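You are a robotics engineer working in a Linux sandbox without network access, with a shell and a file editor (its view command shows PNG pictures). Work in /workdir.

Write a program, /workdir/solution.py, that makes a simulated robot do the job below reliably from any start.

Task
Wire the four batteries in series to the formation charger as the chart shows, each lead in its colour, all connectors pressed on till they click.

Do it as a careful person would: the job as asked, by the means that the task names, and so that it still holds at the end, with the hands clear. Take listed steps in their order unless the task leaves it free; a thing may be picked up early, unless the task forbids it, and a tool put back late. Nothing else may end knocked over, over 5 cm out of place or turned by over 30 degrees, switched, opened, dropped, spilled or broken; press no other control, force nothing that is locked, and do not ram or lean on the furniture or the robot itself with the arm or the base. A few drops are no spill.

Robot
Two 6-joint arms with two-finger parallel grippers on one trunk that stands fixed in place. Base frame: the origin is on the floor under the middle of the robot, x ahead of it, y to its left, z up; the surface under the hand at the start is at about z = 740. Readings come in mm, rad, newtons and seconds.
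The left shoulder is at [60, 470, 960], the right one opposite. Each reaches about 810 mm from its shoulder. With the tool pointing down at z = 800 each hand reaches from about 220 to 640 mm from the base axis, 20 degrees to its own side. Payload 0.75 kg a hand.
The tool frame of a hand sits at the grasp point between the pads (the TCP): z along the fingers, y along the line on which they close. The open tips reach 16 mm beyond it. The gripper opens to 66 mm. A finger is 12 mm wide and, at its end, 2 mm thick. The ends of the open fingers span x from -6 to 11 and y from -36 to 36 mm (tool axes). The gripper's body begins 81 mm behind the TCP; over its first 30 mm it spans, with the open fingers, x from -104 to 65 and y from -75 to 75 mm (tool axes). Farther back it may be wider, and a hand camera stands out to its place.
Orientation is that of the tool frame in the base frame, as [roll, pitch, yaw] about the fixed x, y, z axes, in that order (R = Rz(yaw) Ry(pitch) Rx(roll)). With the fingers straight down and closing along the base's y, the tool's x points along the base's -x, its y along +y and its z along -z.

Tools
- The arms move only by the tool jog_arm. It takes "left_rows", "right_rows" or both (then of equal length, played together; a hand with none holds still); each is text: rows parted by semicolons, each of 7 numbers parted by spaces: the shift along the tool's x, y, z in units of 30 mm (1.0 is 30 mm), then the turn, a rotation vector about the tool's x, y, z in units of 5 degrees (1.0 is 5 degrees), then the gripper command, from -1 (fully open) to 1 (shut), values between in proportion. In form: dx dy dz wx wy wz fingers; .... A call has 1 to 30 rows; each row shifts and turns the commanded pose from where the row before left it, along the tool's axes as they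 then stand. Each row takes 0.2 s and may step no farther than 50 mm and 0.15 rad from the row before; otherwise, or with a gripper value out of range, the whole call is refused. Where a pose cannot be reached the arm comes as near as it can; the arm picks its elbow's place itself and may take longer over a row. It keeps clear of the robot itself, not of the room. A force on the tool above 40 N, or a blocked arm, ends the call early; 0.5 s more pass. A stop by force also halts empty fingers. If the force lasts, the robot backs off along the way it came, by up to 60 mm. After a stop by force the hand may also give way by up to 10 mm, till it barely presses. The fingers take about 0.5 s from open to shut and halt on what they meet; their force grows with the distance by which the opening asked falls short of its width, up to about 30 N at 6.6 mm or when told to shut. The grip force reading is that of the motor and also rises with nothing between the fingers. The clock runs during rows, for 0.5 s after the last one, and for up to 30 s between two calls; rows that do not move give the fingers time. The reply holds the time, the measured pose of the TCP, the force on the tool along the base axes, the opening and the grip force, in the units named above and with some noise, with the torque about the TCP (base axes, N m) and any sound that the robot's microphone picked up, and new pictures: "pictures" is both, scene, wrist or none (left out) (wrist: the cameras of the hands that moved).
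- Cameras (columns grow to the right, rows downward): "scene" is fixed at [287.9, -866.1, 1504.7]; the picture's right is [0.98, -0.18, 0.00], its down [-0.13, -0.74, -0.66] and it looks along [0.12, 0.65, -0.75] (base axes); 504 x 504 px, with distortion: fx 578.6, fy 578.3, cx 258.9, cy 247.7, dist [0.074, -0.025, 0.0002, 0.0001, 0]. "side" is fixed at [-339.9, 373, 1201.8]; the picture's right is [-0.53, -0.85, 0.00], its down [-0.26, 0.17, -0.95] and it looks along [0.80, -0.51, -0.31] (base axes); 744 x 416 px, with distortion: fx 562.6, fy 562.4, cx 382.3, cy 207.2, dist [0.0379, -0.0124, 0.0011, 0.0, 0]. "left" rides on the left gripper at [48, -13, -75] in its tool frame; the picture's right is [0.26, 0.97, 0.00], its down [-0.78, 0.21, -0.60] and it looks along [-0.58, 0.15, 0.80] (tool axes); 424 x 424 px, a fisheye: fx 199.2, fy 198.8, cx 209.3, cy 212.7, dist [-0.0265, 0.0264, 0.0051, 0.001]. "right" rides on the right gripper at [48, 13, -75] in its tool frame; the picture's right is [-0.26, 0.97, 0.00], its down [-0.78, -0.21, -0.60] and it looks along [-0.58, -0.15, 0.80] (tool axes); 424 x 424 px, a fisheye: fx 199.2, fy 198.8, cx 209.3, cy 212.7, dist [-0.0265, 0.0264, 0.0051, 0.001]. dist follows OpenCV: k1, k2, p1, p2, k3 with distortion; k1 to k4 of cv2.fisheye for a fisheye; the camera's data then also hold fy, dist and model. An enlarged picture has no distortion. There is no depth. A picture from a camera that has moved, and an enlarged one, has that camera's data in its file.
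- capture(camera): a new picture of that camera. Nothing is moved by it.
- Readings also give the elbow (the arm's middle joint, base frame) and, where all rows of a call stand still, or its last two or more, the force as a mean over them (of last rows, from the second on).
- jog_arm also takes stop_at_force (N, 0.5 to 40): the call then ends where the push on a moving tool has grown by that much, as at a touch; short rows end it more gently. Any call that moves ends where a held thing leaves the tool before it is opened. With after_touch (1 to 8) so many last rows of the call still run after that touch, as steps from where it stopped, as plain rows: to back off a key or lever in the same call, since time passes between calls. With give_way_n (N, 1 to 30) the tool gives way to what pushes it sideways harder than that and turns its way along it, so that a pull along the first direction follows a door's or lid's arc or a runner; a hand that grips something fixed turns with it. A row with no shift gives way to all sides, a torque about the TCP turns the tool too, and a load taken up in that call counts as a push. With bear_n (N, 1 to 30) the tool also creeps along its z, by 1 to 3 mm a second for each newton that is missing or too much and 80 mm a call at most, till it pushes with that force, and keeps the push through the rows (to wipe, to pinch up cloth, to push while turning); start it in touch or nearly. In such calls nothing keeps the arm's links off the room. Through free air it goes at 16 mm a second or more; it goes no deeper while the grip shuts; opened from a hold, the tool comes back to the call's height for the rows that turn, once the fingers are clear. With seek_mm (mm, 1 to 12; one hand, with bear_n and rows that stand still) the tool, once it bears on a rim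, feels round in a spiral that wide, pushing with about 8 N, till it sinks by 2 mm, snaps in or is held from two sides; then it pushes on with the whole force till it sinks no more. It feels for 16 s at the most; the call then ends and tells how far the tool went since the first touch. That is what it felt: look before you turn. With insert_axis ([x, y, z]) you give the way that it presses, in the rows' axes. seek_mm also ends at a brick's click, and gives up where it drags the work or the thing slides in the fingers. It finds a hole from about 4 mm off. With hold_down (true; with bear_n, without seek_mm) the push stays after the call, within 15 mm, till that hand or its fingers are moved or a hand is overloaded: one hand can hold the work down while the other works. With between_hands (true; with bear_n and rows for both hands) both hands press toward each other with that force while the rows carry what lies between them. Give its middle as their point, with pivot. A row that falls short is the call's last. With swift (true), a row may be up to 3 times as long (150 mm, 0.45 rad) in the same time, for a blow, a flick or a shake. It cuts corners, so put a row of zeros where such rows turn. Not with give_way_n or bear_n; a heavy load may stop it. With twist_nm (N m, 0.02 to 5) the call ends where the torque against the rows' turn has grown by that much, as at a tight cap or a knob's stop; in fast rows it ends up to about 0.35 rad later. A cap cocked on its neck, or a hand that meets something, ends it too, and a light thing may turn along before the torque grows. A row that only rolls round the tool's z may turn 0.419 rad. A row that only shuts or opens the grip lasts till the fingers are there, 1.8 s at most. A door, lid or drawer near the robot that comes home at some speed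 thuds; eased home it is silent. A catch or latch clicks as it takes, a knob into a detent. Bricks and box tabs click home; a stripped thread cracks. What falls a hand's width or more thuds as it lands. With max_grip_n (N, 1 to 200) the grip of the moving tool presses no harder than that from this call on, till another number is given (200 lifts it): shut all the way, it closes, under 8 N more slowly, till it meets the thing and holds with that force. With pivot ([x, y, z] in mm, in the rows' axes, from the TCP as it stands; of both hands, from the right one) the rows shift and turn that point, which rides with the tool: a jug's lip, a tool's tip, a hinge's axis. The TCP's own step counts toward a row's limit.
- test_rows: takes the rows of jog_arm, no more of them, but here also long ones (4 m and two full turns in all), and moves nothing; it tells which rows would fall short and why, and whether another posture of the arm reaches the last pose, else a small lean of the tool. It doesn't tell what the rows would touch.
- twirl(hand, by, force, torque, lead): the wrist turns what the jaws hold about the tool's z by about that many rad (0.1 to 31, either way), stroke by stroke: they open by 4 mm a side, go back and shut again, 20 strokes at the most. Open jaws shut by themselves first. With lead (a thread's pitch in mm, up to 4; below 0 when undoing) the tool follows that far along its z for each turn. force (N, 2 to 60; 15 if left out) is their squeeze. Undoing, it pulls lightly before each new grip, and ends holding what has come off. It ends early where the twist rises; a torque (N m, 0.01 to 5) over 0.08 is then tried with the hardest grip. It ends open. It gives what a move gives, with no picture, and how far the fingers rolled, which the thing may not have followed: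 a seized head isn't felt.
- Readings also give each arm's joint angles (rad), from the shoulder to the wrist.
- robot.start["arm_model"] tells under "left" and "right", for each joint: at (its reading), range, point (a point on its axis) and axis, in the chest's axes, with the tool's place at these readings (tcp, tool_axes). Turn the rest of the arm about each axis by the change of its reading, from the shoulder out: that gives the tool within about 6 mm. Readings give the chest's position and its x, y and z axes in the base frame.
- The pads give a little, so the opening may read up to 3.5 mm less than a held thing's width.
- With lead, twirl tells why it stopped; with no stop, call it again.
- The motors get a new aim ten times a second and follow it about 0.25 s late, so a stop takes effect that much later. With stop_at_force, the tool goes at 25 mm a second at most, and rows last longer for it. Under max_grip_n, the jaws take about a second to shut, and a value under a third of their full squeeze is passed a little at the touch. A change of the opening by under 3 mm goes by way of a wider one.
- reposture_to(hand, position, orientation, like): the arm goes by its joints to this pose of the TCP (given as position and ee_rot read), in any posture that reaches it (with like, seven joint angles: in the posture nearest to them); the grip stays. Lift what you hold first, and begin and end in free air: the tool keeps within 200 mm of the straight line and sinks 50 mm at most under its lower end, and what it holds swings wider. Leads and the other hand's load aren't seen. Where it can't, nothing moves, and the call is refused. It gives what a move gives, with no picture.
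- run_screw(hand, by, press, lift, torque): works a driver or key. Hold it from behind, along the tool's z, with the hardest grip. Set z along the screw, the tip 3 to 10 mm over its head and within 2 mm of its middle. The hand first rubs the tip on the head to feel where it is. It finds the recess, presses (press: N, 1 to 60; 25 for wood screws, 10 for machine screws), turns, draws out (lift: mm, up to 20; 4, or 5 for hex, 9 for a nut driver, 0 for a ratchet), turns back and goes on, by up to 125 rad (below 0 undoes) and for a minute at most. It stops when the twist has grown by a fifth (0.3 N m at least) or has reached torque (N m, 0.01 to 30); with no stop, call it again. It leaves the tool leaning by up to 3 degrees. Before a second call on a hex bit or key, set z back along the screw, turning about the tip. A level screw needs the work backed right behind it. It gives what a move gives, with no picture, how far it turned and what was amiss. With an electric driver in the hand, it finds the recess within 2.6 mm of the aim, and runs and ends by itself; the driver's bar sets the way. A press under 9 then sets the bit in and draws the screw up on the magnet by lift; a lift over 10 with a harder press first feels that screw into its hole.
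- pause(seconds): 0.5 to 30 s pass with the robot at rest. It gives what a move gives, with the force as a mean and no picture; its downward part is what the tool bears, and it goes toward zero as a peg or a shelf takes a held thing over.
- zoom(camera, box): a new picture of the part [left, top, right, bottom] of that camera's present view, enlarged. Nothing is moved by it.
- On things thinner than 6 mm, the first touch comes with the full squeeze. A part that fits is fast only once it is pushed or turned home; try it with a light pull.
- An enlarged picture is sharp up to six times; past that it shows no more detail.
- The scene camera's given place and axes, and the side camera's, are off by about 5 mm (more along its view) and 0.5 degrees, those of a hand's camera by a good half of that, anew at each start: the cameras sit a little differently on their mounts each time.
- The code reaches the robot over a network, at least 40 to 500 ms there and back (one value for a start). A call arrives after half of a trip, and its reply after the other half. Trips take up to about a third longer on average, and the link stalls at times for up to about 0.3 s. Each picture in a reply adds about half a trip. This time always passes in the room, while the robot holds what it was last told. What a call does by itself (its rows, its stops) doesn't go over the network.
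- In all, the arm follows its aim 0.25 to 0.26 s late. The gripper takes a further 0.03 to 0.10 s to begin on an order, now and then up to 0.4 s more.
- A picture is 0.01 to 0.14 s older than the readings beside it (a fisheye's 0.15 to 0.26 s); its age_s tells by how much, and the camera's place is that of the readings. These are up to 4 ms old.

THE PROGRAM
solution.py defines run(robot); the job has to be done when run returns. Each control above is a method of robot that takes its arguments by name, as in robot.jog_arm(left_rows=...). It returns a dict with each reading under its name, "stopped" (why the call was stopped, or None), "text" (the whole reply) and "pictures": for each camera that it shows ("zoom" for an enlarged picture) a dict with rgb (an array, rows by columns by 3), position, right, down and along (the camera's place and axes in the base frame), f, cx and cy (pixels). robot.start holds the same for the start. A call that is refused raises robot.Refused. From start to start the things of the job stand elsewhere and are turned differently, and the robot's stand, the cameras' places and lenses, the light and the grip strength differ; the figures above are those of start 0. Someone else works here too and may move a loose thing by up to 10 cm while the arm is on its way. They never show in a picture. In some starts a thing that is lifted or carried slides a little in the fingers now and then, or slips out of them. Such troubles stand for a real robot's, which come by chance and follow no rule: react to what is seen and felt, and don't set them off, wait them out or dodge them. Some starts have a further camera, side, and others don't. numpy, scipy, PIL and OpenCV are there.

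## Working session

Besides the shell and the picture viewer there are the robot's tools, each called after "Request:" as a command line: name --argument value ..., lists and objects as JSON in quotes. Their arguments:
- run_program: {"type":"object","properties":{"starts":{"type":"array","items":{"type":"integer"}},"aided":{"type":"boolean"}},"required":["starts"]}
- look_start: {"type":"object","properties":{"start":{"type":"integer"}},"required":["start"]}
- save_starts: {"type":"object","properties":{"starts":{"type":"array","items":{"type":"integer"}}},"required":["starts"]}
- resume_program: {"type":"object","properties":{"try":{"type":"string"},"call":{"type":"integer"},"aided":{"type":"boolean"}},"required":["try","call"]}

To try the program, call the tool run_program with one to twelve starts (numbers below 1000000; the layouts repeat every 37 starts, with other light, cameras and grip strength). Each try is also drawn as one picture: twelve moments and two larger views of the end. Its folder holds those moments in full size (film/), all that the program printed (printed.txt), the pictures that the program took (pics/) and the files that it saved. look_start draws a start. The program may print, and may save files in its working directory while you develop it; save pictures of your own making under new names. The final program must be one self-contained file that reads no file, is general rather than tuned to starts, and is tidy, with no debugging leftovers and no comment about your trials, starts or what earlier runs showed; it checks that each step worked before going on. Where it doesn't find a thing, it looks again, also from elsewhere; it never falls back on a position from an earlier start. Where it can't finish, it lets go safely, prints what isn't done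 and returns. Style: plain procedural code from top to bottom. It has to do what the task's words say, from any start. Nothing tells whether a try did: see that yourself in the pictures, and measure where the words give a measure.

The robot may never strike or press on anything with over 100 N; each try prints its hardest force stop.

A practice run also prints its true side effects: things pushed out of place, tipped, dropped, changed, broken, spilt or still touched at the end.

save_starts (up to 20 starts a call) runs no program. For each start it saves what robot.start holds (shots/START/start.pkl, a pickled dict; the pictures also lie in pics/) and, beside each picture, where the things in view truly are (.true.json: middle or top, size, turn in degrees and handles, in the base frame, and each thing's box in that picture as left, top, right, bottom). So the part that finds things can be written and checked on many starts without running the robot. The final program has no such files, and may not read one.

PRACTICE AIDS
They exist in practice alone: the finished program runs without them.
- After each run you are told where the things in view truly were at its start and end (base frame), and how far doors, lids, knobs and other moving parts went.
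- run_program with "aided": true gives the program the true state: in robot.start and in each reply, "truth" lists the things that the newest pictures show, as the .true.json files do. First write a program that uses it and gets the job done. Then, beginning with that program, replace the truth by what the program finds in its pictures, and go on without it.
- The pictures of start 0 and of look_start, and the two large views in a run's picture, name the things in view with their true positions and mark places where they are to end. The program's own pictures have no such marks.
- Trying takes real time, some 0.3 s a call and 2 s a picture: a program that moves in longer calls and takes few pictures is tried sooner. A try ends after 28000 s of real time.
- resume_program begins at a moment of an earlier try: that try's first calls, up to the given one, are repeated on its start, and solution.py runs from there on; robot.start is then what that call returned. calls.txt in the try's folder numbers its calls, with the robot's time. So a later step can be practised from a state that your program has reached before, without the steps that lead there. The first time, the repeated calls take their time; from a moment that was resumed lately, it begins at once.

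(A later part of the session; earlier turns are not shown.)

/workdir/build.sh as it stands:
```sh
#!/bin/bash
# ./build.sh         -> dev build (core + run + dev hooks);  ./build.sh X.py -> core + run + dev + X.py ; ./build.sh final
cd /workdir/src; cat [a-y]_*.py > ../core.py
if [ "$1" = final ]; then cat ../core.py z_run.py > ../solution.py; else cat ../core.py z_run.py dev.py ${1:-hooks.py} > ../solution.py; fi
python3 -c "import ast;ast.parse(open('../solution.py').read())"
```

```bash
cd /workdir && diff <(cat core_v8.py) core.py | grep '^>' | sed -n 1,140p | cut -c1-130; sed -n 1,62p solution.py
```

```text
> connectors, follows the cables to pair them, picks them up one by one and presses each on its post
> till a click is heard. In the end it looks whether any post is bare.
> WIRING = [('blue', ('D-', 'charger-'), 0), ('red', ('charger+', 'A+'), 180),  # colour, posts, where the cable hangs
>           ('black', ('C-', 'D+'), 0), ('black', ('A-', 'B+'), 180), ('black', ('B-', 'C+'), -90)]
> NEIGHBOURS = [((-200, -900, 0), (500, -474, 775)), ((70, -900, 0), (500, -520, 870)),
>               ((240, -1100, 0), (500, -595, 1010)), ((-200, 540, 0), (500, 900, 770)),
>               ((-200, 600, 0), (500, 1000, 900))]
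> 
> # Failed attempts at a lead's second end before its first is plugged anew; seconds before the program gives up
> MOST_SETBACKS, PATIENCE = 4, 4200.0
> PIVOT_COST = 1.2
> world = Record()
> def drawn_back(T, distance):
>     return T @ pose((0, 0, -distance))
> 
> 
> def spin_between(A, B):
>     """The rotation vector from the pose A to the pose B, in A's axes."""
>     return Rotation.from_matrix(A[:3, :3].T @ B[:3, :3]).as_rotvec()
> 
> 
> def middle_of(T):
>     """The middle of a connector at the pose T."""
>     return place(T, (0, 0, HEIGHT / 2))
> 
> 
> def in_fixture(points):
>     """Points of the base frame, given in the tray's frame."""
>     return place(inverse(world.fixture), points)
> 
> 
> def angle_range(first, beyond, step):
>     """Angles for a range of degrees."""
>     return np.radians(np.arange(first, beyond, step))
> 
> 
>     pitch = np.arctan2(norm(w[..., :2]), w[..., 2])
>     pitch = pitch - np.arctan2(FOREARM * np.sin(elbow), upper + FOREARM * np.cos(elbow))
>     M = np.swapaxes(turn(2, azimuth) @ turn(1, pitch + elbow), -1, -2) @ T[..., :3, :3]
>     return np.stack([arm.side * azimuth, pitch - bend, elbow + bend, arm.side * np.arctan2(M[..., 1, 2], M[..., 0, 2]),
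>     """Takes in the readings of a reply, and counts the clicks and pops that it tells of."""
>         note(world.robot.reposture_to(hand=arm.name, position=reply[arm.name + '_position'],
>                                       orientation=reply[arm.name + '_ee_rot'], like=reply[arm.name + '_joint angles']))
>     """Tells whether these rows all ran. A stop or a search leaves the commanded pose where the arm stands."""
>     A move in touch with something gives the `force` to bear down with; one in free air teaches how far ahead to aim.
>     shift, swing = norm(np.diff(T[:, :3, 3], axis=0)), abs(np.diff(path, axis=0)).max(1)
>     length = np.max([shift / speed, spin / 0.13, swing / 0.15], axis=0)
>     shift, spin = goal[:3, 3] - start[:3, 3], spin_between(start, goal)
>     part = np.linspace(0, 1, int(max(norm(shift) / 8, norm(spin) / 0.05)) + 2)[1:, None]
>     return solve(arm, pose(start[:3, 3] + part * shift, start[:3, :3] @ Rotation.from_rotvec(part * spin).as_matrix()))
>     """Takes the tool straight to the pose `goal`; tells whether it could."""
>     """A fine step to `goal`, exact for a point of the tool; the wrist spares the stickier joints a turn back."""
>     error = weight * np.append(place(goal, point) - place(now, point), now[:3, :3] @ spin_between(now, goal))
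>     costs = [norm(J @ step - error) + 0.35 * norm(J[:3] * arm.play * (step * arm.way < -0.0003)).sum()
>              for step in steps]
>     """Creeps to `goal` unless something resists; tells how far off a point of the tool still is."""
>                   focal=np.array([picture['f'], picture.get('fy', picture['f'])]),
>                   middle=np.array([picture['cx'], picture['cy']]) - 0.5,
>     """Works out where the tool and the camera were for a picture, by the present calibration."""
>     """How far from a fisheye picture's middle, in focal lengths, a ray at this angle lies."""
>     scale = bent(view, np.arctan2(radius, local[..., 2])) / radius
>     return local[..., :2] * scale[..., None] * view.focal + view.middle
>     """Where the rays of these pixels come down to the height z."""
>     return np.column_stack([back + across * (front - back), side * (inner + outward * (outer - inner)),
>                             16 - depth + margin * (depth == 0)])
>     big_camera = [(x, y, z, radius) for x, z, radius in ((-108, -127, 29), (-78, -146, 25), (-50, -150, 23))
>                   for y in (-10, 10)]
>     small_camera, motor = [(54, 14 * arm.side, -83, 15)], [(0, 0, -135, 42), (0, 0, -185, 50)]
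>     return np.array(rail + roots + big_camera + small_camera + motor, float)
>     return np.min([box_distance(in_fixture(points), low, high) for low, high in BLOCKS], axis=0)
>         local = in_fixture(points)
>                 radius, top = (14, POST_FOOT + 35) if name in world.plugged else (6, POST_TOP)
>                 distances.append(pillar_distance(local, x, y, radius, top))
>         stand = box_distance(local, (0, -world.chart_width, 0), (210, world.chart_width, 1012))
>         distances.append(np.maximum(stand, -board))
>     for angle in (0, 0.1, 0.2, 0.35, 0.5, 0.7):
>         rise = np.array([0, -angle, 0, 0, 0, 0])
>         needed = np.minimum(gaps[0] + 0.3 * norm(tips - tips[0]), gaps[-1] + 0.3 * norm(tips - tips[-1]))
>         lack = (np.minimum(room, needed) - gaps).max()
>     heading, tilt, roll, distance = combinations(angle_range(0, 360, 20), np.radians([-40, -25, -12, 0, 15, 30, 45]),
>     scale, angle, spot, cap = combinations(np.linspace(0.88, 1.12, 5), angle_range(-24, 25, 3), np.arange(len(uv)),
>                                            [0, 6, 12, 18])
>             marks, targets = caps[good] - middle, uv[partner[good]]
>             x = least_squares(lambda x: np.append(project(view, middle + place(nudge(x), marks)) - targets,
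>     """Fits the joints' offsets, the cameras' mounts, the tray's place and the caps' seeming height to all marks."""
>         weighted = [match.miss.ravel() / (0.65 if match.caps else 0.4) for match in world.matches]
>         return np.concatenate(weighted + [(x - prior) / spread])
>     """Looks over the table from several places till the caps are found; gives the arm that saw them."""
>     places = [(right, 440, -50, 0.0, 0.3), (right, 400, -100, 0.3, 0.5), (left, 400, -50, -0.6, 0.5),
>               (right, 400, -150, 0.3, 0.1), (left, 400, 60, -0.3, 0.1), (right, 450, -280, 0.3, 0.3),
>               (left, 450, 200, -0.3, 0.3)]
>     for arm, x, y, heading, tilt in places:
>     """Postures as different as can be, from which the hand's camera looks down on a spot of the tray's frame."""
>     """Calibrates an arm on the caps, then finely on the posts; gives the pictures, or None if too few show caps."""
>                 corners = np.clip(pixels(view, np.vstack(part)), -9000, 9000).round().astype(np.int32)
>                 cv2.fillConvexPoly(hand, cv2.convexHull(corners), 255)
>         hand[np.hypot(u - view.middle[0], v - view.middle[1]) > 1.02 * view.focal[0]] = 255
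>         hand[v > view.middle[1] + 0.7 * view.focal[1]] = 255
>     ground = in_fixture(on_level(view, uv, TABLE))[..., :2]
>     glare = ramp(greenness / (tint[1] + 0.02), -0.06, -0.11) * ramp(tint[1], 0.85, 0.72)
>     glare = glare * (abs(tint[0] - tint[2]) < 0.15 * tint[1])
>     brightness = np.maximum(g + 2.5 * np.clip(greenness, -0.06, 0.03), np.maximum(r, b) - 0.15)
>     maps = {'red': ramp((r - g) / (r + g + 0.1), 0.14, 0.36),
>             'blue': ramp((b - r) / (b + r + 0.1), 0.08, 0.26),
>             'black': np.maximum(glare, ramp(brightness, 0.72, 0.42)),
>     parts = [cv2.remap(image, flat[None, k:k + 30000], None, cv2.INTER_LINEAR, borderValue=outside)[0]
>              for k in range(0, len(flat), 30000)]
>     start, way = in_fixture(origin), directions @ world.fixture[:3, :3] + 1e-9
>     score = total / np.maximum(pro + contra, 1) + 0.2 * np.minimum(clear, 5)
>     score[(pro < 2) | (clear < 1) | (contra > 0.2 * pro)] = 0
>         part = np.column_stack([np.broadcast_to(origin, points.shape), unit(points - origin), shown, weight])
>         parts.append(part[visible & (weight > 0.05)])
>             seen = Record(origin=parts[:, :3], way=parts[:, 3:6])
>             parts = parts[cylinder_outline(seen, other.middle, other.pose[:3, 2], RADIUS, HEIGHT) > 1.5]
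>     """The weighted differences between what the rays show and a connector at the pose T, with its boot or without."""
>         beside_boot = cylinder_outline(seen, place(T, (BOOT_END - 5, 0, BOOT_LEVEL)), T[:3, 0], BOOT_RADIUS, 10)
>         outside = np.minimum(outside, beside_boot)
>     lowest = middle_of(T)[2] - HEIGHT / 2 * abs(T[2, 2]) - RADIUS * np.sqrt(max(1 - T[2, 2] ** 2, 0) + 1e-4)
>     return Record(pose=T, middle=middle_of(T), colour=colour, post=post, partner=None, cable=None, clutter=None, **more)
>     lying = [pose((*middle[:2], max(TABLE + RADIUS, middle[2] - 3)), turn(2, heading) @ turn(1, np.pi / 2))
>              for heading in angle_range(0, 180, 45)]
>     standing = pose((*middle[:2], max(TABLE + HEIGHT / 2, middle[2])))
>     starts = [drawn_back(T, HEIGHT / 2) for T in lying + [standing]]
>     seen = evidence(views, colour, middle_of(T), 26, 1.0)
>         reversed_signs = hollowness(views, end, HEIGHT) - hollowness(views, end, 0) + (end[2, 2] < -0.7)
>         fits.append((cost + 20 * reversed_signs, fit))
>     outside = cylinder_outline(seen, middle_of(T), T[:3, 2], RADIUS, HEIGHT)
>     missing = np.average(1 - seen.shown[inner], weights=seen.weight[inner])
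>     return 4 * missing + np.average(seen.shown[band], weights=seen.weight[band])
>         sharpness = np.minimum(1, (1.3 * view.focal[0] / distance) ** 2)
>         weight = visible * sharpness * np.where(bare | (colour == 'red'), 1, doubt)
>     angle = angle_range(0, 360, 15)
>     bend, around = (np.append(v, 0) for v in combinations([0.13, 0.3, 0.6], angle_range(0, 360, 60)))
>         roots = np.argsort(ring_costs[first])[:8]
>         root, heading, rise = combinations(roots, angle_range(0, 360, 20), angle_range(-60, 90, 20))
>             aside = np.cos(spin) * across + np.sin(spin) * np.cross(across, way)
>             ways = (np.cos(bend)[:, None, None] * way + np.sin(bend)[:, None, None] * aside).reshape(-1, 3)
>             costs = cost[parents] + np.repeat(1.6 * bend ** 2, len(way))
>             costs = costs + cable_doubt(views, colour, points) + 0.2 * inside
>                 miss = np.maximum(norm(course[:, -1, None] - rings[second]) - 4, 0)
"""Wires four batteries in series to the formation charger.

Each arm first calibrates itself on the batteries' yellow vent caps. Then the program looks for the
connectors, follows the cables to pair them, picks them up one by one and presses each on its post
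till a click is heard. In the end it looks whether any post is bare.
Lengths are in mm and angles in rad; a pose is a 4 x 4 matrix.
"""
from types import SimpleNamespace as Record

import cv2
import numpy as np
from scipy.optimize import least_squares
from scipy.spatial import cKDTree
from scipy.spatial.transform import Rotation

TABLE = 740.0

# The battery tray and the charger, in their own frame: its origin is on the floor under the tray's middle.
CAPS = np.array([(x, side * (31.3 + 19.5 * k), 829.2) for x in (-23, 23) for side in (-1, 1) for k in range(6)])
POSTS = {'A+': (-62, 124), 'A-': (-62, 36), 'B+': (-62, -36), 'B-': (-62, -124), 'C+': (62, -124),
         'C-': (62, -36), 'D+': (62, 36), 'D-': (62, 124), 'charger+': (-62, 220), 'charger-': (62, 220)}
POST_TOP, POST_FOOT, SEAT = 843.0, 828.5, 830.0
WIRING = [('blue', ('D-', 'charger-'), 0), ('red', ('charger+', 'A+'), 180),  # colour, posts, where the cable hangs
          ('black', ('C-', 'D+'), 0), ('black', ('A-', 'B+'), 180), ('black', ('B-', 'C+'), -90)]
LOOKOUTS = {'right': [(-110, -170), (0, -200), (120, -170), (170, -340), (20, -370), (-120, -340)],
            'left': [(-115, 250), (-110, 410), (0, 335), (90, 420), (120, 250)],
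            'strips': [(-120, -30), (-120, 130), (140, 130), (140, -30)]}
BLOCKS = [((-97, -162, TABLE), (97, 162, 777)), ((-84, -136, TABLE), (84, 136, 826)),
          ((-30, -150, TABLE), (30, 150, 831)), ((-98, 186, TABLE), (98, 314, 827))]
BENCH = (-188, -470), (420, 485)
NEIGHBOURS = [((-200, -900, 0), (500, -474, 775)), ((70, -900, 0), (500, -520, 870)),
              ((240, -1100, 0), (500, -595, 1010)), ((-200, 540, 0), (500, 900, 770)),
              ((-200, 600, 0), (500, 1000, 900))]

# A connector, in its own frame: z runs from the mouth to the top, x along the boot that holds the cable.
RADIUS, HEIGHT, BOOT_LEVEL, BOOT_RADIUS, BOOT_END = 11.0, 33.0, 20.0, 3.6, 21.0
CABLE_ROOT, CABLE_LENGTH, CABLE_HANGS = 18.0, 220.0, (24.0, 0.0, BOOT_LEVEL)
COLOURS = ('black', 'red', 'blue')

# Failed attempts at a lead's second end before its first is plugged anew; seconds before the program gives up
MOST_SETBACKS, PATIENCE = 4, 4200.0
PIVOT_COST = 1.2

# The arms
JOINT_LOW = np.array([-2.95, -1.70, 0.42, -2.95, 0.25, -2.95])
JOINT_HIGH = np.array([2.95, 1.21, 2.90, 2.95, 2.10, 2.95])
UPPER_ARM, FOREARM, HAND = np.array([60.0, 0.0, 300.0]), 300.0, 199.7
JOINT_SAG = np.array([0.0, 4.0, 2.5, 11.0, 5.0, 0.0]) / 1e5
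JOINT_PLAY = np.array([0.002, 0.013, 0.007, 0.0015, 0.0022, 0.0022])
JOINT_STIFFNESS = np.array([76e3, 275e3, 300e3, 50e3, 115e3, 30e3])
DOWN = np.diag([-1.0, 1.0, -1.0])
UP = np.array([0.0, 0.0, 1.0])
FULL_OPENING, PICK_OPENING = 66.0, 31.0
PINCH, TOP_PINCH = np.array([2.9, 0.0, 12.7]), 30.2
HEADINGS = np.radians(np.arange(0, 360, 7.5))
FINGER_DEPTHS = [0, 4, 9, 15, 22, 32, 43, 55, 68, 80]

world = Record()


# ---------------------------------------------------------------- geometry
```

```bash
cd /workdir && ./build.sh final && cp solution.py final_v9.py && rm -rf src_v9 && cp -r src src_v9 && grep -n "open(\|pickle\|truth\|import " solution.py; tail -62 solution.py
```

```text
8:from types import SimpleNamespace as Record
10:import cv2
11:import numpy as np
12:from scipy.optimize import least_squares
13:from scipy.spatial import cKDTree
14:from scipy.spatial.transform import Rotation
            mend(former_surplus)


def begin(robot):
    """Starts the record of what is known, and parks both arms."""
    world.robot, world.arms = robot, [new_arm(name, robot.start) for name in ('left', 'right')]
    world.links = [Record(colour=colour, posts=posts, outward=np.radians(outward), spots=None, setbacks=0, clearings=0)
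                   for colour, posts, outward in WIRING]
    world.fixture = world.chart = None
    world.matches, world.loose, world.phantoms, world.plugged = [], [], [], {}
    world.clicks = world.pops = 0
    note(robot.start)
    for arm in world.arms:
        resume(arm)
        park(arm)


def set_up():
    """Finds the batteries, calibrates both arms and finds the chart's stand; tells whether that worked."""
    first, views = find_fixture() or find_fixture(), []
    if first is None:
        return False
    for arm in sorted(world.arms, key=lambda arm: arm is not first):
        make_way(arm)
        more = calibrate_arm(arm) or calibrate_arm(arm)
        if not more:
            return False
        views += more
    for view in views:
        aim_view(view)
        classify(view)
    find_chart(views + survey(LOOKOUTS['strips']))
    return True


def working_order():
    """The charger's leads first, so that neither's cable hangs over the other's connectors; then the black ones."""
    observe('blue')

    def hindrance(link):
        return covering(link, [other for other in world.loose if other.colour != link.colour])

    return sorted(world.links[:2], key=hindrance) + world.links[2:]


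def run(robot):
    begin(robot)
    if set_up():
        links = working_order()
        for _ in range(3):
            for link in links:
                wire(link)
            check_posts()
            if all(map(done, links)) or world.reply['time'] > PATIENCE:
                break
    else:
        print('The batteries could not be located.')
    for arm in world.arms:
        park(arm)
    for link in world.links:
        if not done(link):
            print(f'Not done: the {link.colour} lead from {link.posts[0]} to {link.posts[1]}.')
```

Request:
run_program --starts '[300,301,302,303,304,305,306,307,308,309,310,311]'

```text
start 300: the program ran to its end; ended at 3586 s after 1490 calls; force stops 0; side effects: none; picture: runs/032_start300/film.png
truly, at the start (base frame, mm): red lead middle [478.0, 331.0, 749.0]; red connector middle [374.0, 267.0, 756.0], turned 19.0 degrees; red connector middle [579.0, 311.0, 756.0], turned 141.0 degrees; black lead middle [496.0, -271.0, 749.0]; black connector middle [427.0, -334.0, 756.0], turned 74.0 degrees; black connector middle [578.0, -280.0, 756.0], turned -120.0 degrees; black lead middle [469.0, -272.0, 752.0]; black connector middle [532.0, -296.0, 756.0], turned -64.0 degrees; black connector middle [376.0, -251.0, 756.0], turned 165.0 degrees; black lead middle [465.0, -389.0, 796.0]; black connector middle [390.0, -410.0, 751.0], turned 164.0 degrees; black connector middle [544.0, -411.0, 751.0], turned 41.0 degrees; blue lead middle [485.0, 364.0, 751.0]; blue connector middle [384.0, 322.0, 756.0], turned 14.0 degrees; blue connector middle [588.0, 366.0, 756.0], turned -134.0 degrees
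truly, at the end (base frame, mm): red lead middle [466.0, 177.0, 864.0]; red connector middle [463.0, 74.0, 848.0], turned 72.0 degrees; red connector middle [464.0, 170.0, 847.0], turned 111.0 degrees; black lead middle [464.0, -61.0, 856.0]; black connector middle [462.0, -85.0, 848.0], turned -151.0 degrees; black connector middle [463.0, -15.0, 847.0], turned -15.0 degrees; black lead middle [531.0, -168.0, 839.0]; black connector middle [463.0, -175.0, 848.0], turned -100.0 degrees; black connector middle [587.0, -173.0, 848.0], turned -127.0 degrees; black lead middle [607.0, -75.0, 876.0]; black connector middle [588.0, -87.0, 848.0], turned -130.0 degrees; black connector middle [588.0, -14.0, 848.0], turned -10.0 degrees; blue lead middle [598.0, 128.0, 841.0]; blue connector middle [587.0, 170.0, 847.0], turned 26.0 degrees; blue connector middle [587.0, 74.0, 847.0], turned 1.0 degrees; knurled thumb nut middle [450.0, -540.0, 750.0], turned -90.0 degrees

start 301: the program ran to its end; ended at 1549 s after 693 calls; force stops 0; side effects: none; picture: runs/032_start301/film.png
truly, at the start (base frame, mm): red lead middle [612.0, 135.0, 756.0]; red connector middle [602.0, 212.0, 756.0], turned 54.0 degrees; black lead middle [398.0, -345.0, 753.0]; black connector middle [324.0, -374.0, 756.0], turned -172.0 degrees; black connector middle [529.0, -329.0, 757.0], turned -153.0 degrees; black lead middle [401.0, -540.0, 752.0]; black connector middle [345.0, -439.0, 756.0], turned -92.0 degrees; black connector middle [491.0, -526.0, 756.0], turned -109.0 degrees; black lead middle [371.0, -335.0, 755.0]; black connector middle [310.0, -223.0, 756.0], turned -61.0 degrees; black connector middle [431.0, -342.0, 756.0], turned -83.0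 degrees; blue lead middle [456.0, 287.0, 750.0]; blue connector middle [334.0, 271.0, 756.0], turned 48.0 degrees; blue connector middle [539.0, 317.0, 756.0], turned -63.0 degrees
truly, at the end (base frame, mm): red lead middle [400.0, 99.0, 847.0]; red connector middle [413.0, 120.0, 847.0], turned 73.0 degrees; red connector middle [413.0, 23.0, 847.0], turned 142.0 degrees; black lead middle [528.0, -151.0, 864.0]; black connector middle [538.0, -64.0, 848.0], turned -44.0 degrees; black connector middle [537.0, -136.0, 847.0], turned -62.0 degrees; black lead middle [405.0, -98.0, 846.0]; black connector middle [413.0, -136.0, 847.0], turned -89.0 degrees; black connector middle [413.0, -64.0, 847.0], turned 161.0 degrees; black lead middle [471.0, -283.0, 848.0]; black connector middle [537.0, -225.0, 847.0], turned -128.0 degrees; black connector middle [413.0, -226.0, 848.0], turned -21.0 degrees; blue lead middle [561.0, 74.0, 838.0]; blue connector middle [537.0, 120.0, 848.0], turned 82.0 degrees; blue connector middle [537.0, 24.0, 848.0], turned -64.0 degrees; knurled thumb nut middle [400.0, -590.0, 750.0], turned -90.0 degrees

start 302: the program ran to its end; ended at 1882 s after 888 calls; force stops 1, the hardest at 44 N; side effects: none; picture: runs/032_start302/film.png
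truly, at the start (base frame, mm): red lead middle [362.0, 324.0, 748.0]; red connector middle [275.0, 317.0, 756.0], turned -73.0 degrees; red connector middle [478.0, 361.0, 756.0], turned -143.0 degrees; black lead middle [542.0, -281.0, 751.0]; black connector middle [595.0, -229.0, 756.0], turned 112.0 degrees; black connector middle [514.0, -371.0, 756.0], turned -68.0 degrees; black lead middle [500.0, -259.0, 755.0]; black connector middle [583.0, -341.0, 756.0], turned -154.0 degrees; black connector middle [438.0, -198.0, 756.0], turned 105.0 degrees; black lead middle [417.0, -413.0, 748.0]; black connector middle [456.0, -419.0, 756.0], turned 25.0 degrees; black connector middle [314.0, -412.0, 756.0], turned -61.0 degrees; blue lead middle [495.0, 457.0, 750.0]; blue connector middle [495.0, 347.0, 756.0], turned 72.0 degrees
truly, at the end (base frame, mm): red lead middle [367.0, 207.0, 845.0]; red connector middle [363.0, 123.0, 848.0], turned 135.0 degrees; red connector middle [363.0, 220.0, 847.0], turned 106.0 degrees; black lead middle [450.0, -126.0, 843.0]; black connector middle [363.0, -124.0, 848.0], turned 17.0 degrees; black connector middle [487.0, -124.0, 847.0], turned -64.0 degrees; black lead middle [468.0, -42.0, 860.0]; black connector middle [487.0, -37.0, 847.0], turned -89.0 degrees; black connector middle [486.0, 35.0, 848.0], turned -31.0 degrees; black lead middle [369.0, -16.0, 845.0]; black connector middle [364.0, 38.0, 849.0], turned -158.0 degrees; black connector middle [363.0, -36.0, 847.0], turned -109.0 degrees; blue lead middle [502.0, 216.0, 863.0]; blue connector middle [489.0, 123.0, 848.0], turned 63.0 degrees; blue connector middle [487.0, 220.0, 847.0], turned 60.0 degrees; knurled thumb nut middle [350.0, -490.0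, 750.0], turned -90.0 degrees

start 303: the program ran to its end; ended at 2459 s after 1095 calls; force stops 1, the hardest at 40 N; side effects: none; picture: runs/032_start303/film.png
truly, at the start (base frame, mm): red lead middle [421.0, 224.0, 754.0]; red connector middle [325.0, 215.0, 756.0], turned -151.0 degrees; red connector middle [528.0, 263.0, 756.0], turned -78.0 degrees; black lead middle [428.0, -371.0, 758.0]; black connector middle [329.0, -371.0, 756.0], turned -179.0 degrees; black connector middle [514.0, -322.0, 757.0], turned -47.0 degrees; black lead middle [412.0, -388.0, 754.0]; black connector middle [333.0, -429.0, 756.0], turned -147.0 degrees; black connector middle [542.0, -386.0, 757.0], turned 171.0 degrees; black lead middle [416.0, -427.0, 749.0]; black connector middle [324.0, -484.0, 756.0], turned 105.0 degrees; black connector middle [529.0, -440.0, 756.0], turned 112.0 degrees; blue lead middle [416.0, 314.0, 750.0]; blue connector middle [331.0, 272.0, 756.0], turned -131.0 degrees; blue connector middle [494.0, 296.0, 751.0], turned 51.0 degrees
truly, at the end (base frame, mm): red lead middle [404.0, 71.0, 859.0]; red connector middle [414.0, 119.0, 847.0], turned 102.0 degrees; red connector middle [411.0, 24.0, 848.0], turned -55.0 degrees; black lead middle [501.0, -112.0, 842.0]; black connector middle [537.0, -63.0, 847.0], turned -178.0 degrees; black connector middle [537.0, -136.0, 847.0], turned -89.0 degrees; black lead middle [388.0, -107.0, 848.0]; black connector middle [414.0, -63.0, 848.0], turned -153.0 degrees; black connector middle [414.0, -135.0, 848.0], turned -113.0 degrees; black lead middle [484.0, -250.0, 857.0]; black connector middle [412.0, -224.0, 848.0], turned -42.0 degrees; black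 connector middle [537.0, -224.0, 847.0], turned -105.0 degrees; blue lead middle [570.0, 103.0, 847.0]; blue connector middle [537.0, 119.0, 847.0], turned 61.0 degrees; blue connector middle [535.0, 24.0, 848.0], turned 126.0 degrees; knurled thumb nut middle [400.0, -590.0, 750.0], turned -90.0 degrees

start 304: the program ran to its end; ended at 1753 s after 731 calls; force stops 0; side effects: none; picture: runs/032_start304/film.png
truly, at the start (base frame, mm): red lead middle [375.0, 334.0, 758.0]; red connector middle [263.0, 325.0, 756.0], turned -84.0 degrees; red connector middle [472.0, 360.0, 756.0], turned 22.0 degrees; black lead middle [368.0, -237.0, 752.0]; black connector middle [274.0, -272.0, 756.0], turned -164.0 degrees; black connector middle [476.0, -230.0, 756.0], turned 92.0 degrees; black lead middle [404.0, -372.0, 765.0]; black connector middle [411.0, -423.0, 756.0], turned -160.0 degrees; black connector middle [445.0, -390.0, 756.0], turned 43.0 degrees; black lead middle [368.0, -360.0, 748.0]; black connector middle [274.0, -383.0, 756.0], turned -42.0 degrees; black connector middle [479.0, -338.0, 756.0], turned -156.0 degrees; blue lead middle [384.0, 394.0, 753.0]; blue connector middle [283.0, 369.0, 756.0], turned 120.0 degrees; blue connector middle [490.0, 417.0, 756.0], turned -71.0 degrees; wiring chart middle [789.0, 91.0, 873.0], turned -88.0 degrees
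truly, at the end (base frame, mm): red lead middle [331.0, 197.0, 850.0]; red connector middle [363.0, 124.0, 848.0], turned 103.0 degrees; red connector middle [363.0, 219.0, 848.0], turned 87.0 degrees; black lead middle [521.0, -4.0, 839.0]; black connector middle [488.0, 36.0, 848.0], turned -53.0 degrees; black connector middle [487.0, -36.0, 847.0], turned -63.0 degrees; black lead middle [349.0, -19.0, 827.0]; black connector middle [363.0, -36.0, 847.0], turned -120.0 degrees; black connector middle [363.0, 36.0, 848.0], turned -124.0 degrees; black lead middle [434.0, -148.0, 862.0]; black connector middle [487.0, -123.0, 848.0], turned -95.0 degrees; black connector middle [363.0, -123.0, 847.0], turned -85.0 degrees; blue lead middle [500.0, 178.0, 845.0]; blue connector middle [487.0, 123.0, 847.0], turned 178.0 degrees; blue connector middle [488.0, 220.0, 848.0], turned 70.0 degrees; knurled thumb nut middle [350.0, -490.0, 750.0], turned -90.0 degrees

start 305: the program ran to its end; ended at 1531 s after 651 calls; force stops 1, the hardest at 40 N; side effects: none; picture: runs/032_start305/film.png
truly, at the start (base frame, mm): red lead middle [662.0, 220.0, 750.0]; red connector middle [607.0, 210.0, 756.0], turned -81.0 degrees; red connector middle [660.0, 235.0, 756.0], turned 99.0 degrees; black lead middle [347.0, -430.0, 753.0]; black connector middle [274.0, -474.0, 756.0], turned 148.0 degrees; black connector middle [479.0, -429.0, 756.0], turned 154.0 degrees; black lead middle [360.0, -460.0, 750.0]; black connector middle [368.0, -487.0, 756.0], turned 153.0 degrees; black connector middle [376.0, -551.0, 756.0], turned 83.0 degrees; black lead middle [512.0, -504.0, 753.0]; black connector middle [520.0, -603.0, 756.0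], turned -150.0 degrees; black connector middle [506.0, -392.0, 756.0], turned 0.0 degrees; blue lead middle [376.0, 206.0, 749.0]; blue connector middle [284.0, 171.0, 756.0], turned 77.0 degrees; blue connector middle [488.0, 216.0, 756.0], turned -128.0 degrees
truly, at the end (base frame, mm): red lead middle [349.0, -10.0, 858.0]; red connector middle [363.0, 22.0, 848.0], turned 113.0 degrees; red connector middle [362.0, -76.0, 848.0], turned 154.0 degrees; black lead middle [344.0, -232.0, 838.0]; black connector middle [362.0, -164.0, 848.0], turned -100.0 degrees; black connector middle [363.0, -236.0, 847.0], turned -89.0 degrees; black lead middle [446.0, -370.0, 872.0]; black connector middle [487.0, -324.0, 848.0], turned -97.0 degrees; black connector middle [363.0, -325.0, 847.0], turned -41.0 degrees; black lead middle [455.0, -245.0, 850.0]; black connector middle [487.0, -236.0, 848.0], turned -57.0 degrees; black connector middle [485.0, -164.0, 848.0], turned -72.0 degrees; blue lead middle [442.0, -9.0, 859.0]; blue connector middle [487.0, 19.0, 847.0], turned 102.0 degrees; blue connector middle [487.0, -75.0, 847.0], turned -167.0 degrees; red-tipped plate group middle [615.0, 500.0, 873.0], turned 0.0 degrees

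start 306: the program ran to its end; ended at 1691 s after 815 calls; force stops 1, the hardest at 157 N; side effects: none; picture: runs/032_start306/film.png
truly, at the start (base frame, mm): red lead middle [421.0, 268.0, 749.0]; red connector middle [324.0, 217.0, 756.0], turned 4.0 degrees; red connector middle [529.0, 261.0, 756.0], turned -172.0 degrees; black lead middle [448.0, -334.0, 752.0]; black connector middle [324.0, -373.0, 756.0], turned 13.0 degrees; black connector middle [529.0, -329.0, 756.0], turned -62.0 degrees; black lead middle [446.0, -374.0, 753.0]; black connector middle [334.0, -429.0, 756.0], turned 72.0 degrees; black connector middle [539.0, -385.0, 756.0], turned 64.0 degrees; black lead middle [448.0, -477.0, 749.0]; black connector middle [324.0, -483.0, 756.0], turned -8.0 degrees; black connector middle [528.0, -440.0, 756.0], turned -87.0 degrees; blue lead middle [458.0, 313.0, 751.0]; blue connector middle [334.0, 271.0, 756.0], turned -4.0 degrees; blue connector middle [539.0, 315.0, 756.0], turned 67.0 degrees
truly, at the end (base frame, mm): red lead middle [439.0, 107.0, 841.0]; red connector middle [412.0, 24.0, 847.0], turned 76.0 degrees; red connector middle [413.0, 120.0, 847.0], turned 111.0 degrees; black lead middle [415.0, -114.0, 848.0]; black connector middle [412.0, -137.0, 847.0], turned 0.0 degrees; black connector middle [414.0, -65.0, 848.0], turned -169.0 degrees; black lead middle [471.0, -219.0, 840.0]; black connector middle [537.0, -224.0, 848.0], turned -110.0 degrees; black connector middle [413.0, -224.0, 847.0], turned -74.0 degrees; black lead middle [516.0, -144.0, 861.0]; black connector middle [537.0, -64.0, 848.0], turned -157.0 degrees; black connector middle [537.0, -136.0, 847.0],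 turned -60.0 degrees; blue lead middle [519.0, 123.0, 865.0]; blue connector middle [537.0, 24.0, 847.0], turned 103.0 degrees; blue connector middle [537.0, 120.0, 847.0], turned 53.0 degrees; knurled thumb nut middle [400.0, -590.0, 750.0], turned -90.0 degrees

start 307: the program ran to its end; ended at 1923 s after 901 calls; force stops 0; side effects: none; picture: runs/032_start307/film.png
truly, at the start (base frame, mm): red lead middle [470.0, 281.0, 749.0]; red connector middle [374.0, 217.0, 756.0], turned 25.0 degrees; red connector middle [579.0, 261.0, 756.0], turned 162.0 degrees; black lead middle [483.0, -335.0, 758.0]; black connector middle [374.0, -374.0, 756.0], turned 98.0 degrees; black connector middle [579.0, -328.0, 756.0], turned 3.0 degrees; black lead middle [495.0, -415.0, 757.0]; black connector middle [383.0, -428.0, 756.0], turned -81.0 degrees; black connector middle [588.0, -383.0, 756.0], turned 15.0 degrees; black lead middle [459.0, -435.0, 760.0]; black connector middle [375.0, -485.0, 756.0], turned 145.0 degrees; black connector middle [579.0, -439.0, 756.0], turned 111.0 degrees; blue lead middle [487.0, 294.0, 755.0]; blue connector middle [384.0, 271.0, 756.0], turned -72.0 degrees; blue connector middle [589.0, 316.0, 756.0], turned 107.0 degrees
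truly, at the end (base frame, mm): red lead middle [457.0, 121.0, 874.0]; red connector middle [463.0, 119.0, 848.0], turned 115.0 degrees; red connector middle [462.0, 24.0, 848.0], turned 106.0 degrees; black lead middle [506.0, -245.0, 857.0]; black connector middle [587.0, -223.0, 848.0], turned -122.0 degrees; black connector middle [463.0, -224.0, 847.0], turned -92.0 degrees; black lead middle [581.0, -111.0, 847.0]; black connector middle [587.0, -65.0, 847.0], turned -171.0 degrees; black connector middle [587.0, -137.0, 848.0], turned -146.0 degrees; black lead middle [424.0, -137.0, 844.0]; black connector middle [463.0, -135.0, 848.0], turned -105.0 degrees; black connector middle [464.0, -64.0, 847.0], turned -176.0 degrees; blue lead middle [552.0, 104.0, 846.0]; blue connector middle [586.0, 24.0, 847.0], turned 69.0 degrees; blue connector middle [587.0, 120.0, 847.0], turned 83.0 degrees; knurled thumb nut middle [450.0, -590.0, 750.0], turned -90.0 degrees

start 308: the program ran to its end; ended at 1493 s after 709 calls; force stops 0; side effects: none; picture: runs/032_start308/film.png
truly, at the start (base frame, mm): red lead middle [479.0, 222.0, 758.0]; red connector middle [379.0, 217.0, 756.0], turned -164.0 degrees; red connector middle [570.0, 268.0, 756.0], turned -48.0 degrees; black lead middle [460.0, -356.0, 755.0]; black connector middle [375.0, -375.0, 756.0], turned 170.0 degrees; black connector middle [579.0, -329.0, 756.0], turned -102.0 degrees; black lead middle [463.0, -365.0, 746.0]; black connector middle [379.0, -434.0, 751.0], turned 106.0 degrees; black connector middle [547.0, -388.0, 751.0], turned 56.0 degrees; black lead middle [453.0, -445.0, 751.0]; black connector middle [375.0, -484.0, 756.0], turned -111.0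 degrees; black connector middle [579.0, -439.0, 756.0], turned -178.0 degrees; blue lead middle [616.0, 233.0, 765.0]; blue connector middle [649.0, 176.0, 757.0], turned -147.0 degrees; blue connector middle [584.0, 361.0, 756.0], turned -92.0 degrees
truly, at the end (base frame, mm): red lead middle [471.0, 97.0, 870.0]; red connector middle [463.0, 120.0, 847.0], turned 123.0 degrees; red connector middle [463.0, 23.0, 847.0], turned 158.0 degrees; black lead middle [554.0, -138.0, 859.0]; black connector middle [589.0, -65.0, 848.0], turned -82.0 degrees; black connector middle [587.0, -135.0, 848.0], turned -100.0 degrees; black lead middle [502.0, -257.0, 815.0]; black connector middle [589.0, -225.0, 848.0], turned -91.0 degrees; black connector middle [463.0, -224.0, 847.0], turned -141.0 degrees; black lead middle [417.0, -119.0, 830.0]; black connector middle [463.0, -63.0, 847.0], turned -177.0 degrees; black connector middle [464.0, -136.0, 847.0], turned -126.0 degrees; blue lead middle [564.0, 61.0, 851.0]; blue connector middle [587.0, 23.0, 848.0], turned 144.0 degrees; blue connector middle [588.0, 119.0, 847.0], turned 123.0 degrees; knurled thumb nut middle [450.0, -590.0, 750.0], turned -90.0 degrees

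start 309: the program ran to its end; ended at 1621 s after 642 calls; force stops 0; side effects: none; picture: runs/032_start309/film.png
truly, at the start (base frame, mm): red lead middle [466.0, 239.0, 755.0]; red connector middle [374.0, 217.0, 756.0], turned -116.0 degrees; red connector middle [579.0, 260.0, 756.0], turned 112.0 degrees; black lead middle [481.0, -377.0, 749.0]; black connector middle [549.0, -464.0, 756.0], turned 121.0 degrees; black connector middle [530.0, -303.0, 756.0], turned -153.0 degrees; black lead middle [478.0, -442.0, 750.0]; black connector middle [384.0, -428.0, 756.0], turned -105.0 degrees; black connector middle [589.0, -383.0, 756.0], turned -112.0 degrees; black lead middle [675.0, -489.0, 788.0]; black connector middle [696.0, -465.0, 756.0], turned -30.0 degrees; black connector middle [653.0, -486.0, 756.0], turned 167.0 degrees; blue lead middle [595.0, 256.0, 755.0]; blue connector middle [509.0, 245.0, 756.0], turned 142.0 degrees; blue connector middle [717.0, 202.0, 756.0], turned 134.0 degrees
truly, at the end (base frame, mm): red lead middle [448.0, 76.0, 845.0]; red connector middle [463.0, 120.0, 847.0], turned 164.0 degrees; red connector middle [463.0, 24.0, 847.0], turned 132.0 degrees; black lead middle [599.0, -129.0, 851.0]; black connector middle [588.0, -135.0, 848.0], turned -154.0 degrees; black connector middle [587.0, -63.0, 848.0], turned -88.0 degrees; black lead middle [445.0, -153.0, 865.0]; black connector middle [463.0, -64.0, 847.0], turned -136.0 degrees; black connector middle [462.0, -138.0, 848.0], turned -120.0 degrees; black lead middle [537.0, -239.0, 856.0]; black connector middle [588.0, -224.0, 847.0], turned -61.0 degrees; black connector middle [463.0, -224.0, 847.0], turned -98.0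 degrees; blue lead middle [590.0, 95.0, 856.0]; blue connector middle [587.0, 120.0, 848.0], turned 101.0 degrees; blue connector middle [587.0, 24.0, 847.0], turned 61.0 degrees; knurled thumb nut middle [450.0, -590.0, 750.0], turned -90.0 degrees

start 310: the program ran to its end; ended at 1475 s after 576 calls; force stops 0; side effects: none; picture: runs/032_start310/film.png
truly, at the start (base frame, mm): red lead middle [320.0, 125.0, 754.0]; red connector middle [354.0, 38.0, 756.0], turned -109.0 degrees; red connector middle [319.0, 217.0, 756.0], turned 133.0 degrees; black lead middle [452.0, -324.0, 750.0]; black connector middle [362.0, -319.0, 756.0], turned 0.0 degrees; black connector middle [501.0, -402.0, 756.0], turned 158.0 degrees; black lead middle [439.0, -371.0, 751.0]; black connector middle [334.0, -429.0, 756.0], turned 85.0 degrees; black connector middle [538.0, -384.0, 756.0], turned 81.0 degrees; black lead middle [610.0, -398.0, 770.0]; black connector middle [552.0, -401.0, 756.0], turned 174.0 degrees; black connector middle [672.0, -450.0, 756.0], turned 29.0 degrees; blue lead middle [437.0, 265.0, 758.0]; blue connector middle [334.0, 273.0, 756.0], turned -115.0 degrees; blue connector middle [539.0, 316.0, 756.0], turned -70.0 degrees
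truly, at the end (base frame, mm): red lead middle [411.0, 72.0, 847.0]; red connector middle [413.0, 24.0, 847.0], turned -51.0 degrees; red connector middle [412.0, 120.0, 847.0], turned 114.0 degrees; black lead middle [551.0, -133.0, 864.0]; black connector middle [537.0, -136.0, 847.0], turned -95.0 degrees; black connector middle [537.0, -64.0, 847.0], turned -5.0 degrees; black lead middle [394.0, -143.0, 860.0]; black connector middle [413.0, -135.0, 847.0], turned -129.0 degrees; black connector middle [412.0, -64.0, 847.0], turned -171.0 degrees; black lead middle [483.0, -219.0, 852.0]; black connector middle [412.0, -225.0, 848.0], turned 38.0 degrees; black connector middle [537.0, -223.0, 847.0], turned -103.0 degrees; blue lead middle [558.0, 73.0, 846.0]; blue connector middle [537.0, 24.0, 847.0], turned 158.0 degrees; blue connector middle [537.0, 120.0, 847.0], turned 100.0 degrees; knurled thumb nut middle [400.0, -590.0, 750.0], turned -90.0 degrees

start 311: the program ran to its end; ended at 1469 s after 656 calls; force stops 0; side effects: none; picture: runs/032_start311/film.png
truly, at the start (base frame, mm): red lead middle [408.0, 160.0, 748.0]; red connector middle [374.0, 167.0, 756.0], turned 87.0 degrees; red connector middle [478.0, 160.0, 756.0], turned 106.0 degrees; black lead middle [375.0, -452.0, 758.0]; black connector middle [273.0, -474.0, 756.0], turned 120.0 degrees; black connector middle [479.0, -429.0, 756.0], turned -68.0 degrees; black lead middle [543.0, -519.0, 749.0]; black connector middle [536.0, -478.0, 756.0], turned -155.0 degrees; black connector middle [651.0, -501.0, 756.0], turned 169.0 degrees; black lead middle [583.0, -487.0, 758.0]; black connector middle [527.0, -587.0, 756.0], turned 44.0 degrees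; black connector middle [531.0, -384.0, 756.0], turned -48.0 degrees; blue lead middle [403.0, 222.0, 753.0]; blue connector middle [285.0, 171.0, 756.0], turned 34.0 degrees; blue connector middle [489.0, 218.0, 756.0], turned -23.0 degrees; wiring chart middle [727.0, -145.0, 873.0], turned -96.0 degrees
truly, at the end (base frame, mm): red lead middle [351.0, -40.0, 854.0]; red connector middle [362.0, 17.0, 849.0], turned 64.0 degrees; red connector middle [364.0, -76.0, 847.0], turned -173.0 degrees; black lead middle [451.0, -236.0, 856.0]; black connector middle [487.0, -164.0, 847.0], turned -64.0 degrees; black connector middle [487.0, -236.0, 847.0], turned -74.0 degrees; black lead middle [351.0, -253.0, 857.0]; black connector middle [364.0, -236.0, 848.0], turned -104.0 degrees; black connector middle [363.0, -164.0, 847.0], turned -148.0 degrees; black lead middle [461.0, -314.0, 838.0]; black connector middle [487.0, -324.0, 847.0], turned -92.0 degrees; black connector middle [363.0, -325.0, 848.0], turned 47.0 degrees; blue lead middle [476.0, -16.0, 868.0]; blue connector middle [487.0, 19.0, 847.0], turned 98.0 degrees; blue connector middle [488.0, -76.0, 848.0], turned -89.0 degrees; red-tipped plate group middle [615.0, 500.0, 873.0], turned 0.0 degrees
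```

```bash
cd /workdir; for s in $(seq 300 311); do echo "$s printed: [$(cat runs/032_start$s/printed.txt)]"; done; ls runs/032_start306; head -c 1500 runs/032_start306/calls.txt; echo; grep -n -i "force\|stop" runs/032_start306/calls.txt | cut -c1-300 | head
```

```text
300 printed: []
301 printed: []
302 printed: []
303 printed: []
304 printed: []
305 printed: []
306 printed: []
307 printed: []
308 printed: []
309 printed: []
310 printed: []
311 printed: []
calls.txt
film
film.png
pics
printed.txt
solution.py
1 0.8 s reposture_to
2 4.0 s jog_arm
3 4.8 s reposture_to
4 7.0 s jog_arm
5 10.4 s jog_arm
6 10.5 s capture
7 13.1 s jog_arm
8 13.1 s capture
9 17.8 s jog_arm
10 17.9 s capture
11 21.2 s jog_arm
12 21.3 s capture
13 23.8 s jog_arm
14 23.9 s capture
15 30.8 s jog_arm
16 32.2 s jog_arm
17 32.3 s capture
18 35.2 s jog_arm
19 35.3 s capture
20 39.4 s jog_arm
21 39.4 s capture
22 41.5 s jog_arm
23 41.6 s capture
24 47.0 s jog_arm
25 47.1 s capture
26 52.0 s jog_arm
27 52.1 s capture
28 59.0 s jog_arm
29 62.9 s jog_arm
30 63.0 s capture
31 69.2 s jog_arm
32 69.3 s capture
33 72.6 s jog_arm
34 72.7 s capture
35 75.4 s jog_arm
36 75.5 s capture
37 82.8 s jog_arm
38 85.5 s jog_arm
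39 85.6 s capture
40 88.6 s jog_arm
41 88.7 s capture
42 92.0 s jog_arm
43 92.0 s capture
44 96.8 s jog_arm
45 96.9 s capture
46 102.5 s jog_arm
47 102.6 s capture
48 108.5 s jog_arm
49 108.6 s capture
50 116.2 s jog_arm
51 116.3 s capture
52 118.5 s jog_arm
53 118.5 s capture
54 125.2 s jog_arm
55 128.3 s jog_arm
56 128.4 s capture
57 133.9 s jog_arm
58 134.0 s capture
59 138.3 s jog_arm
60 141.1 s jog_arm
61 141.2 s capture
62 143.2 s jog_arm
63 143.3 s capture
64 145.5 s jog_arm
65 145.6 s capture
66 148.0 s jog_arm
67 148.1 s capture
68 152.7 s jog_arm
69 152.8 s capture
70 167.2 s jog_arm
71 167.3 s capture
72 169.2 s jog_arm
73 169.3 s capture
74 171.7 s jog_arm
75 171.8 s capture
76 173.8 s jog_arm
77 173.8 s capture
78 175.8 s jog_arm
79 175.9 s capture
80 186.5 s jog_arm
81 186.6 s zoom
82 190.0 s j
```

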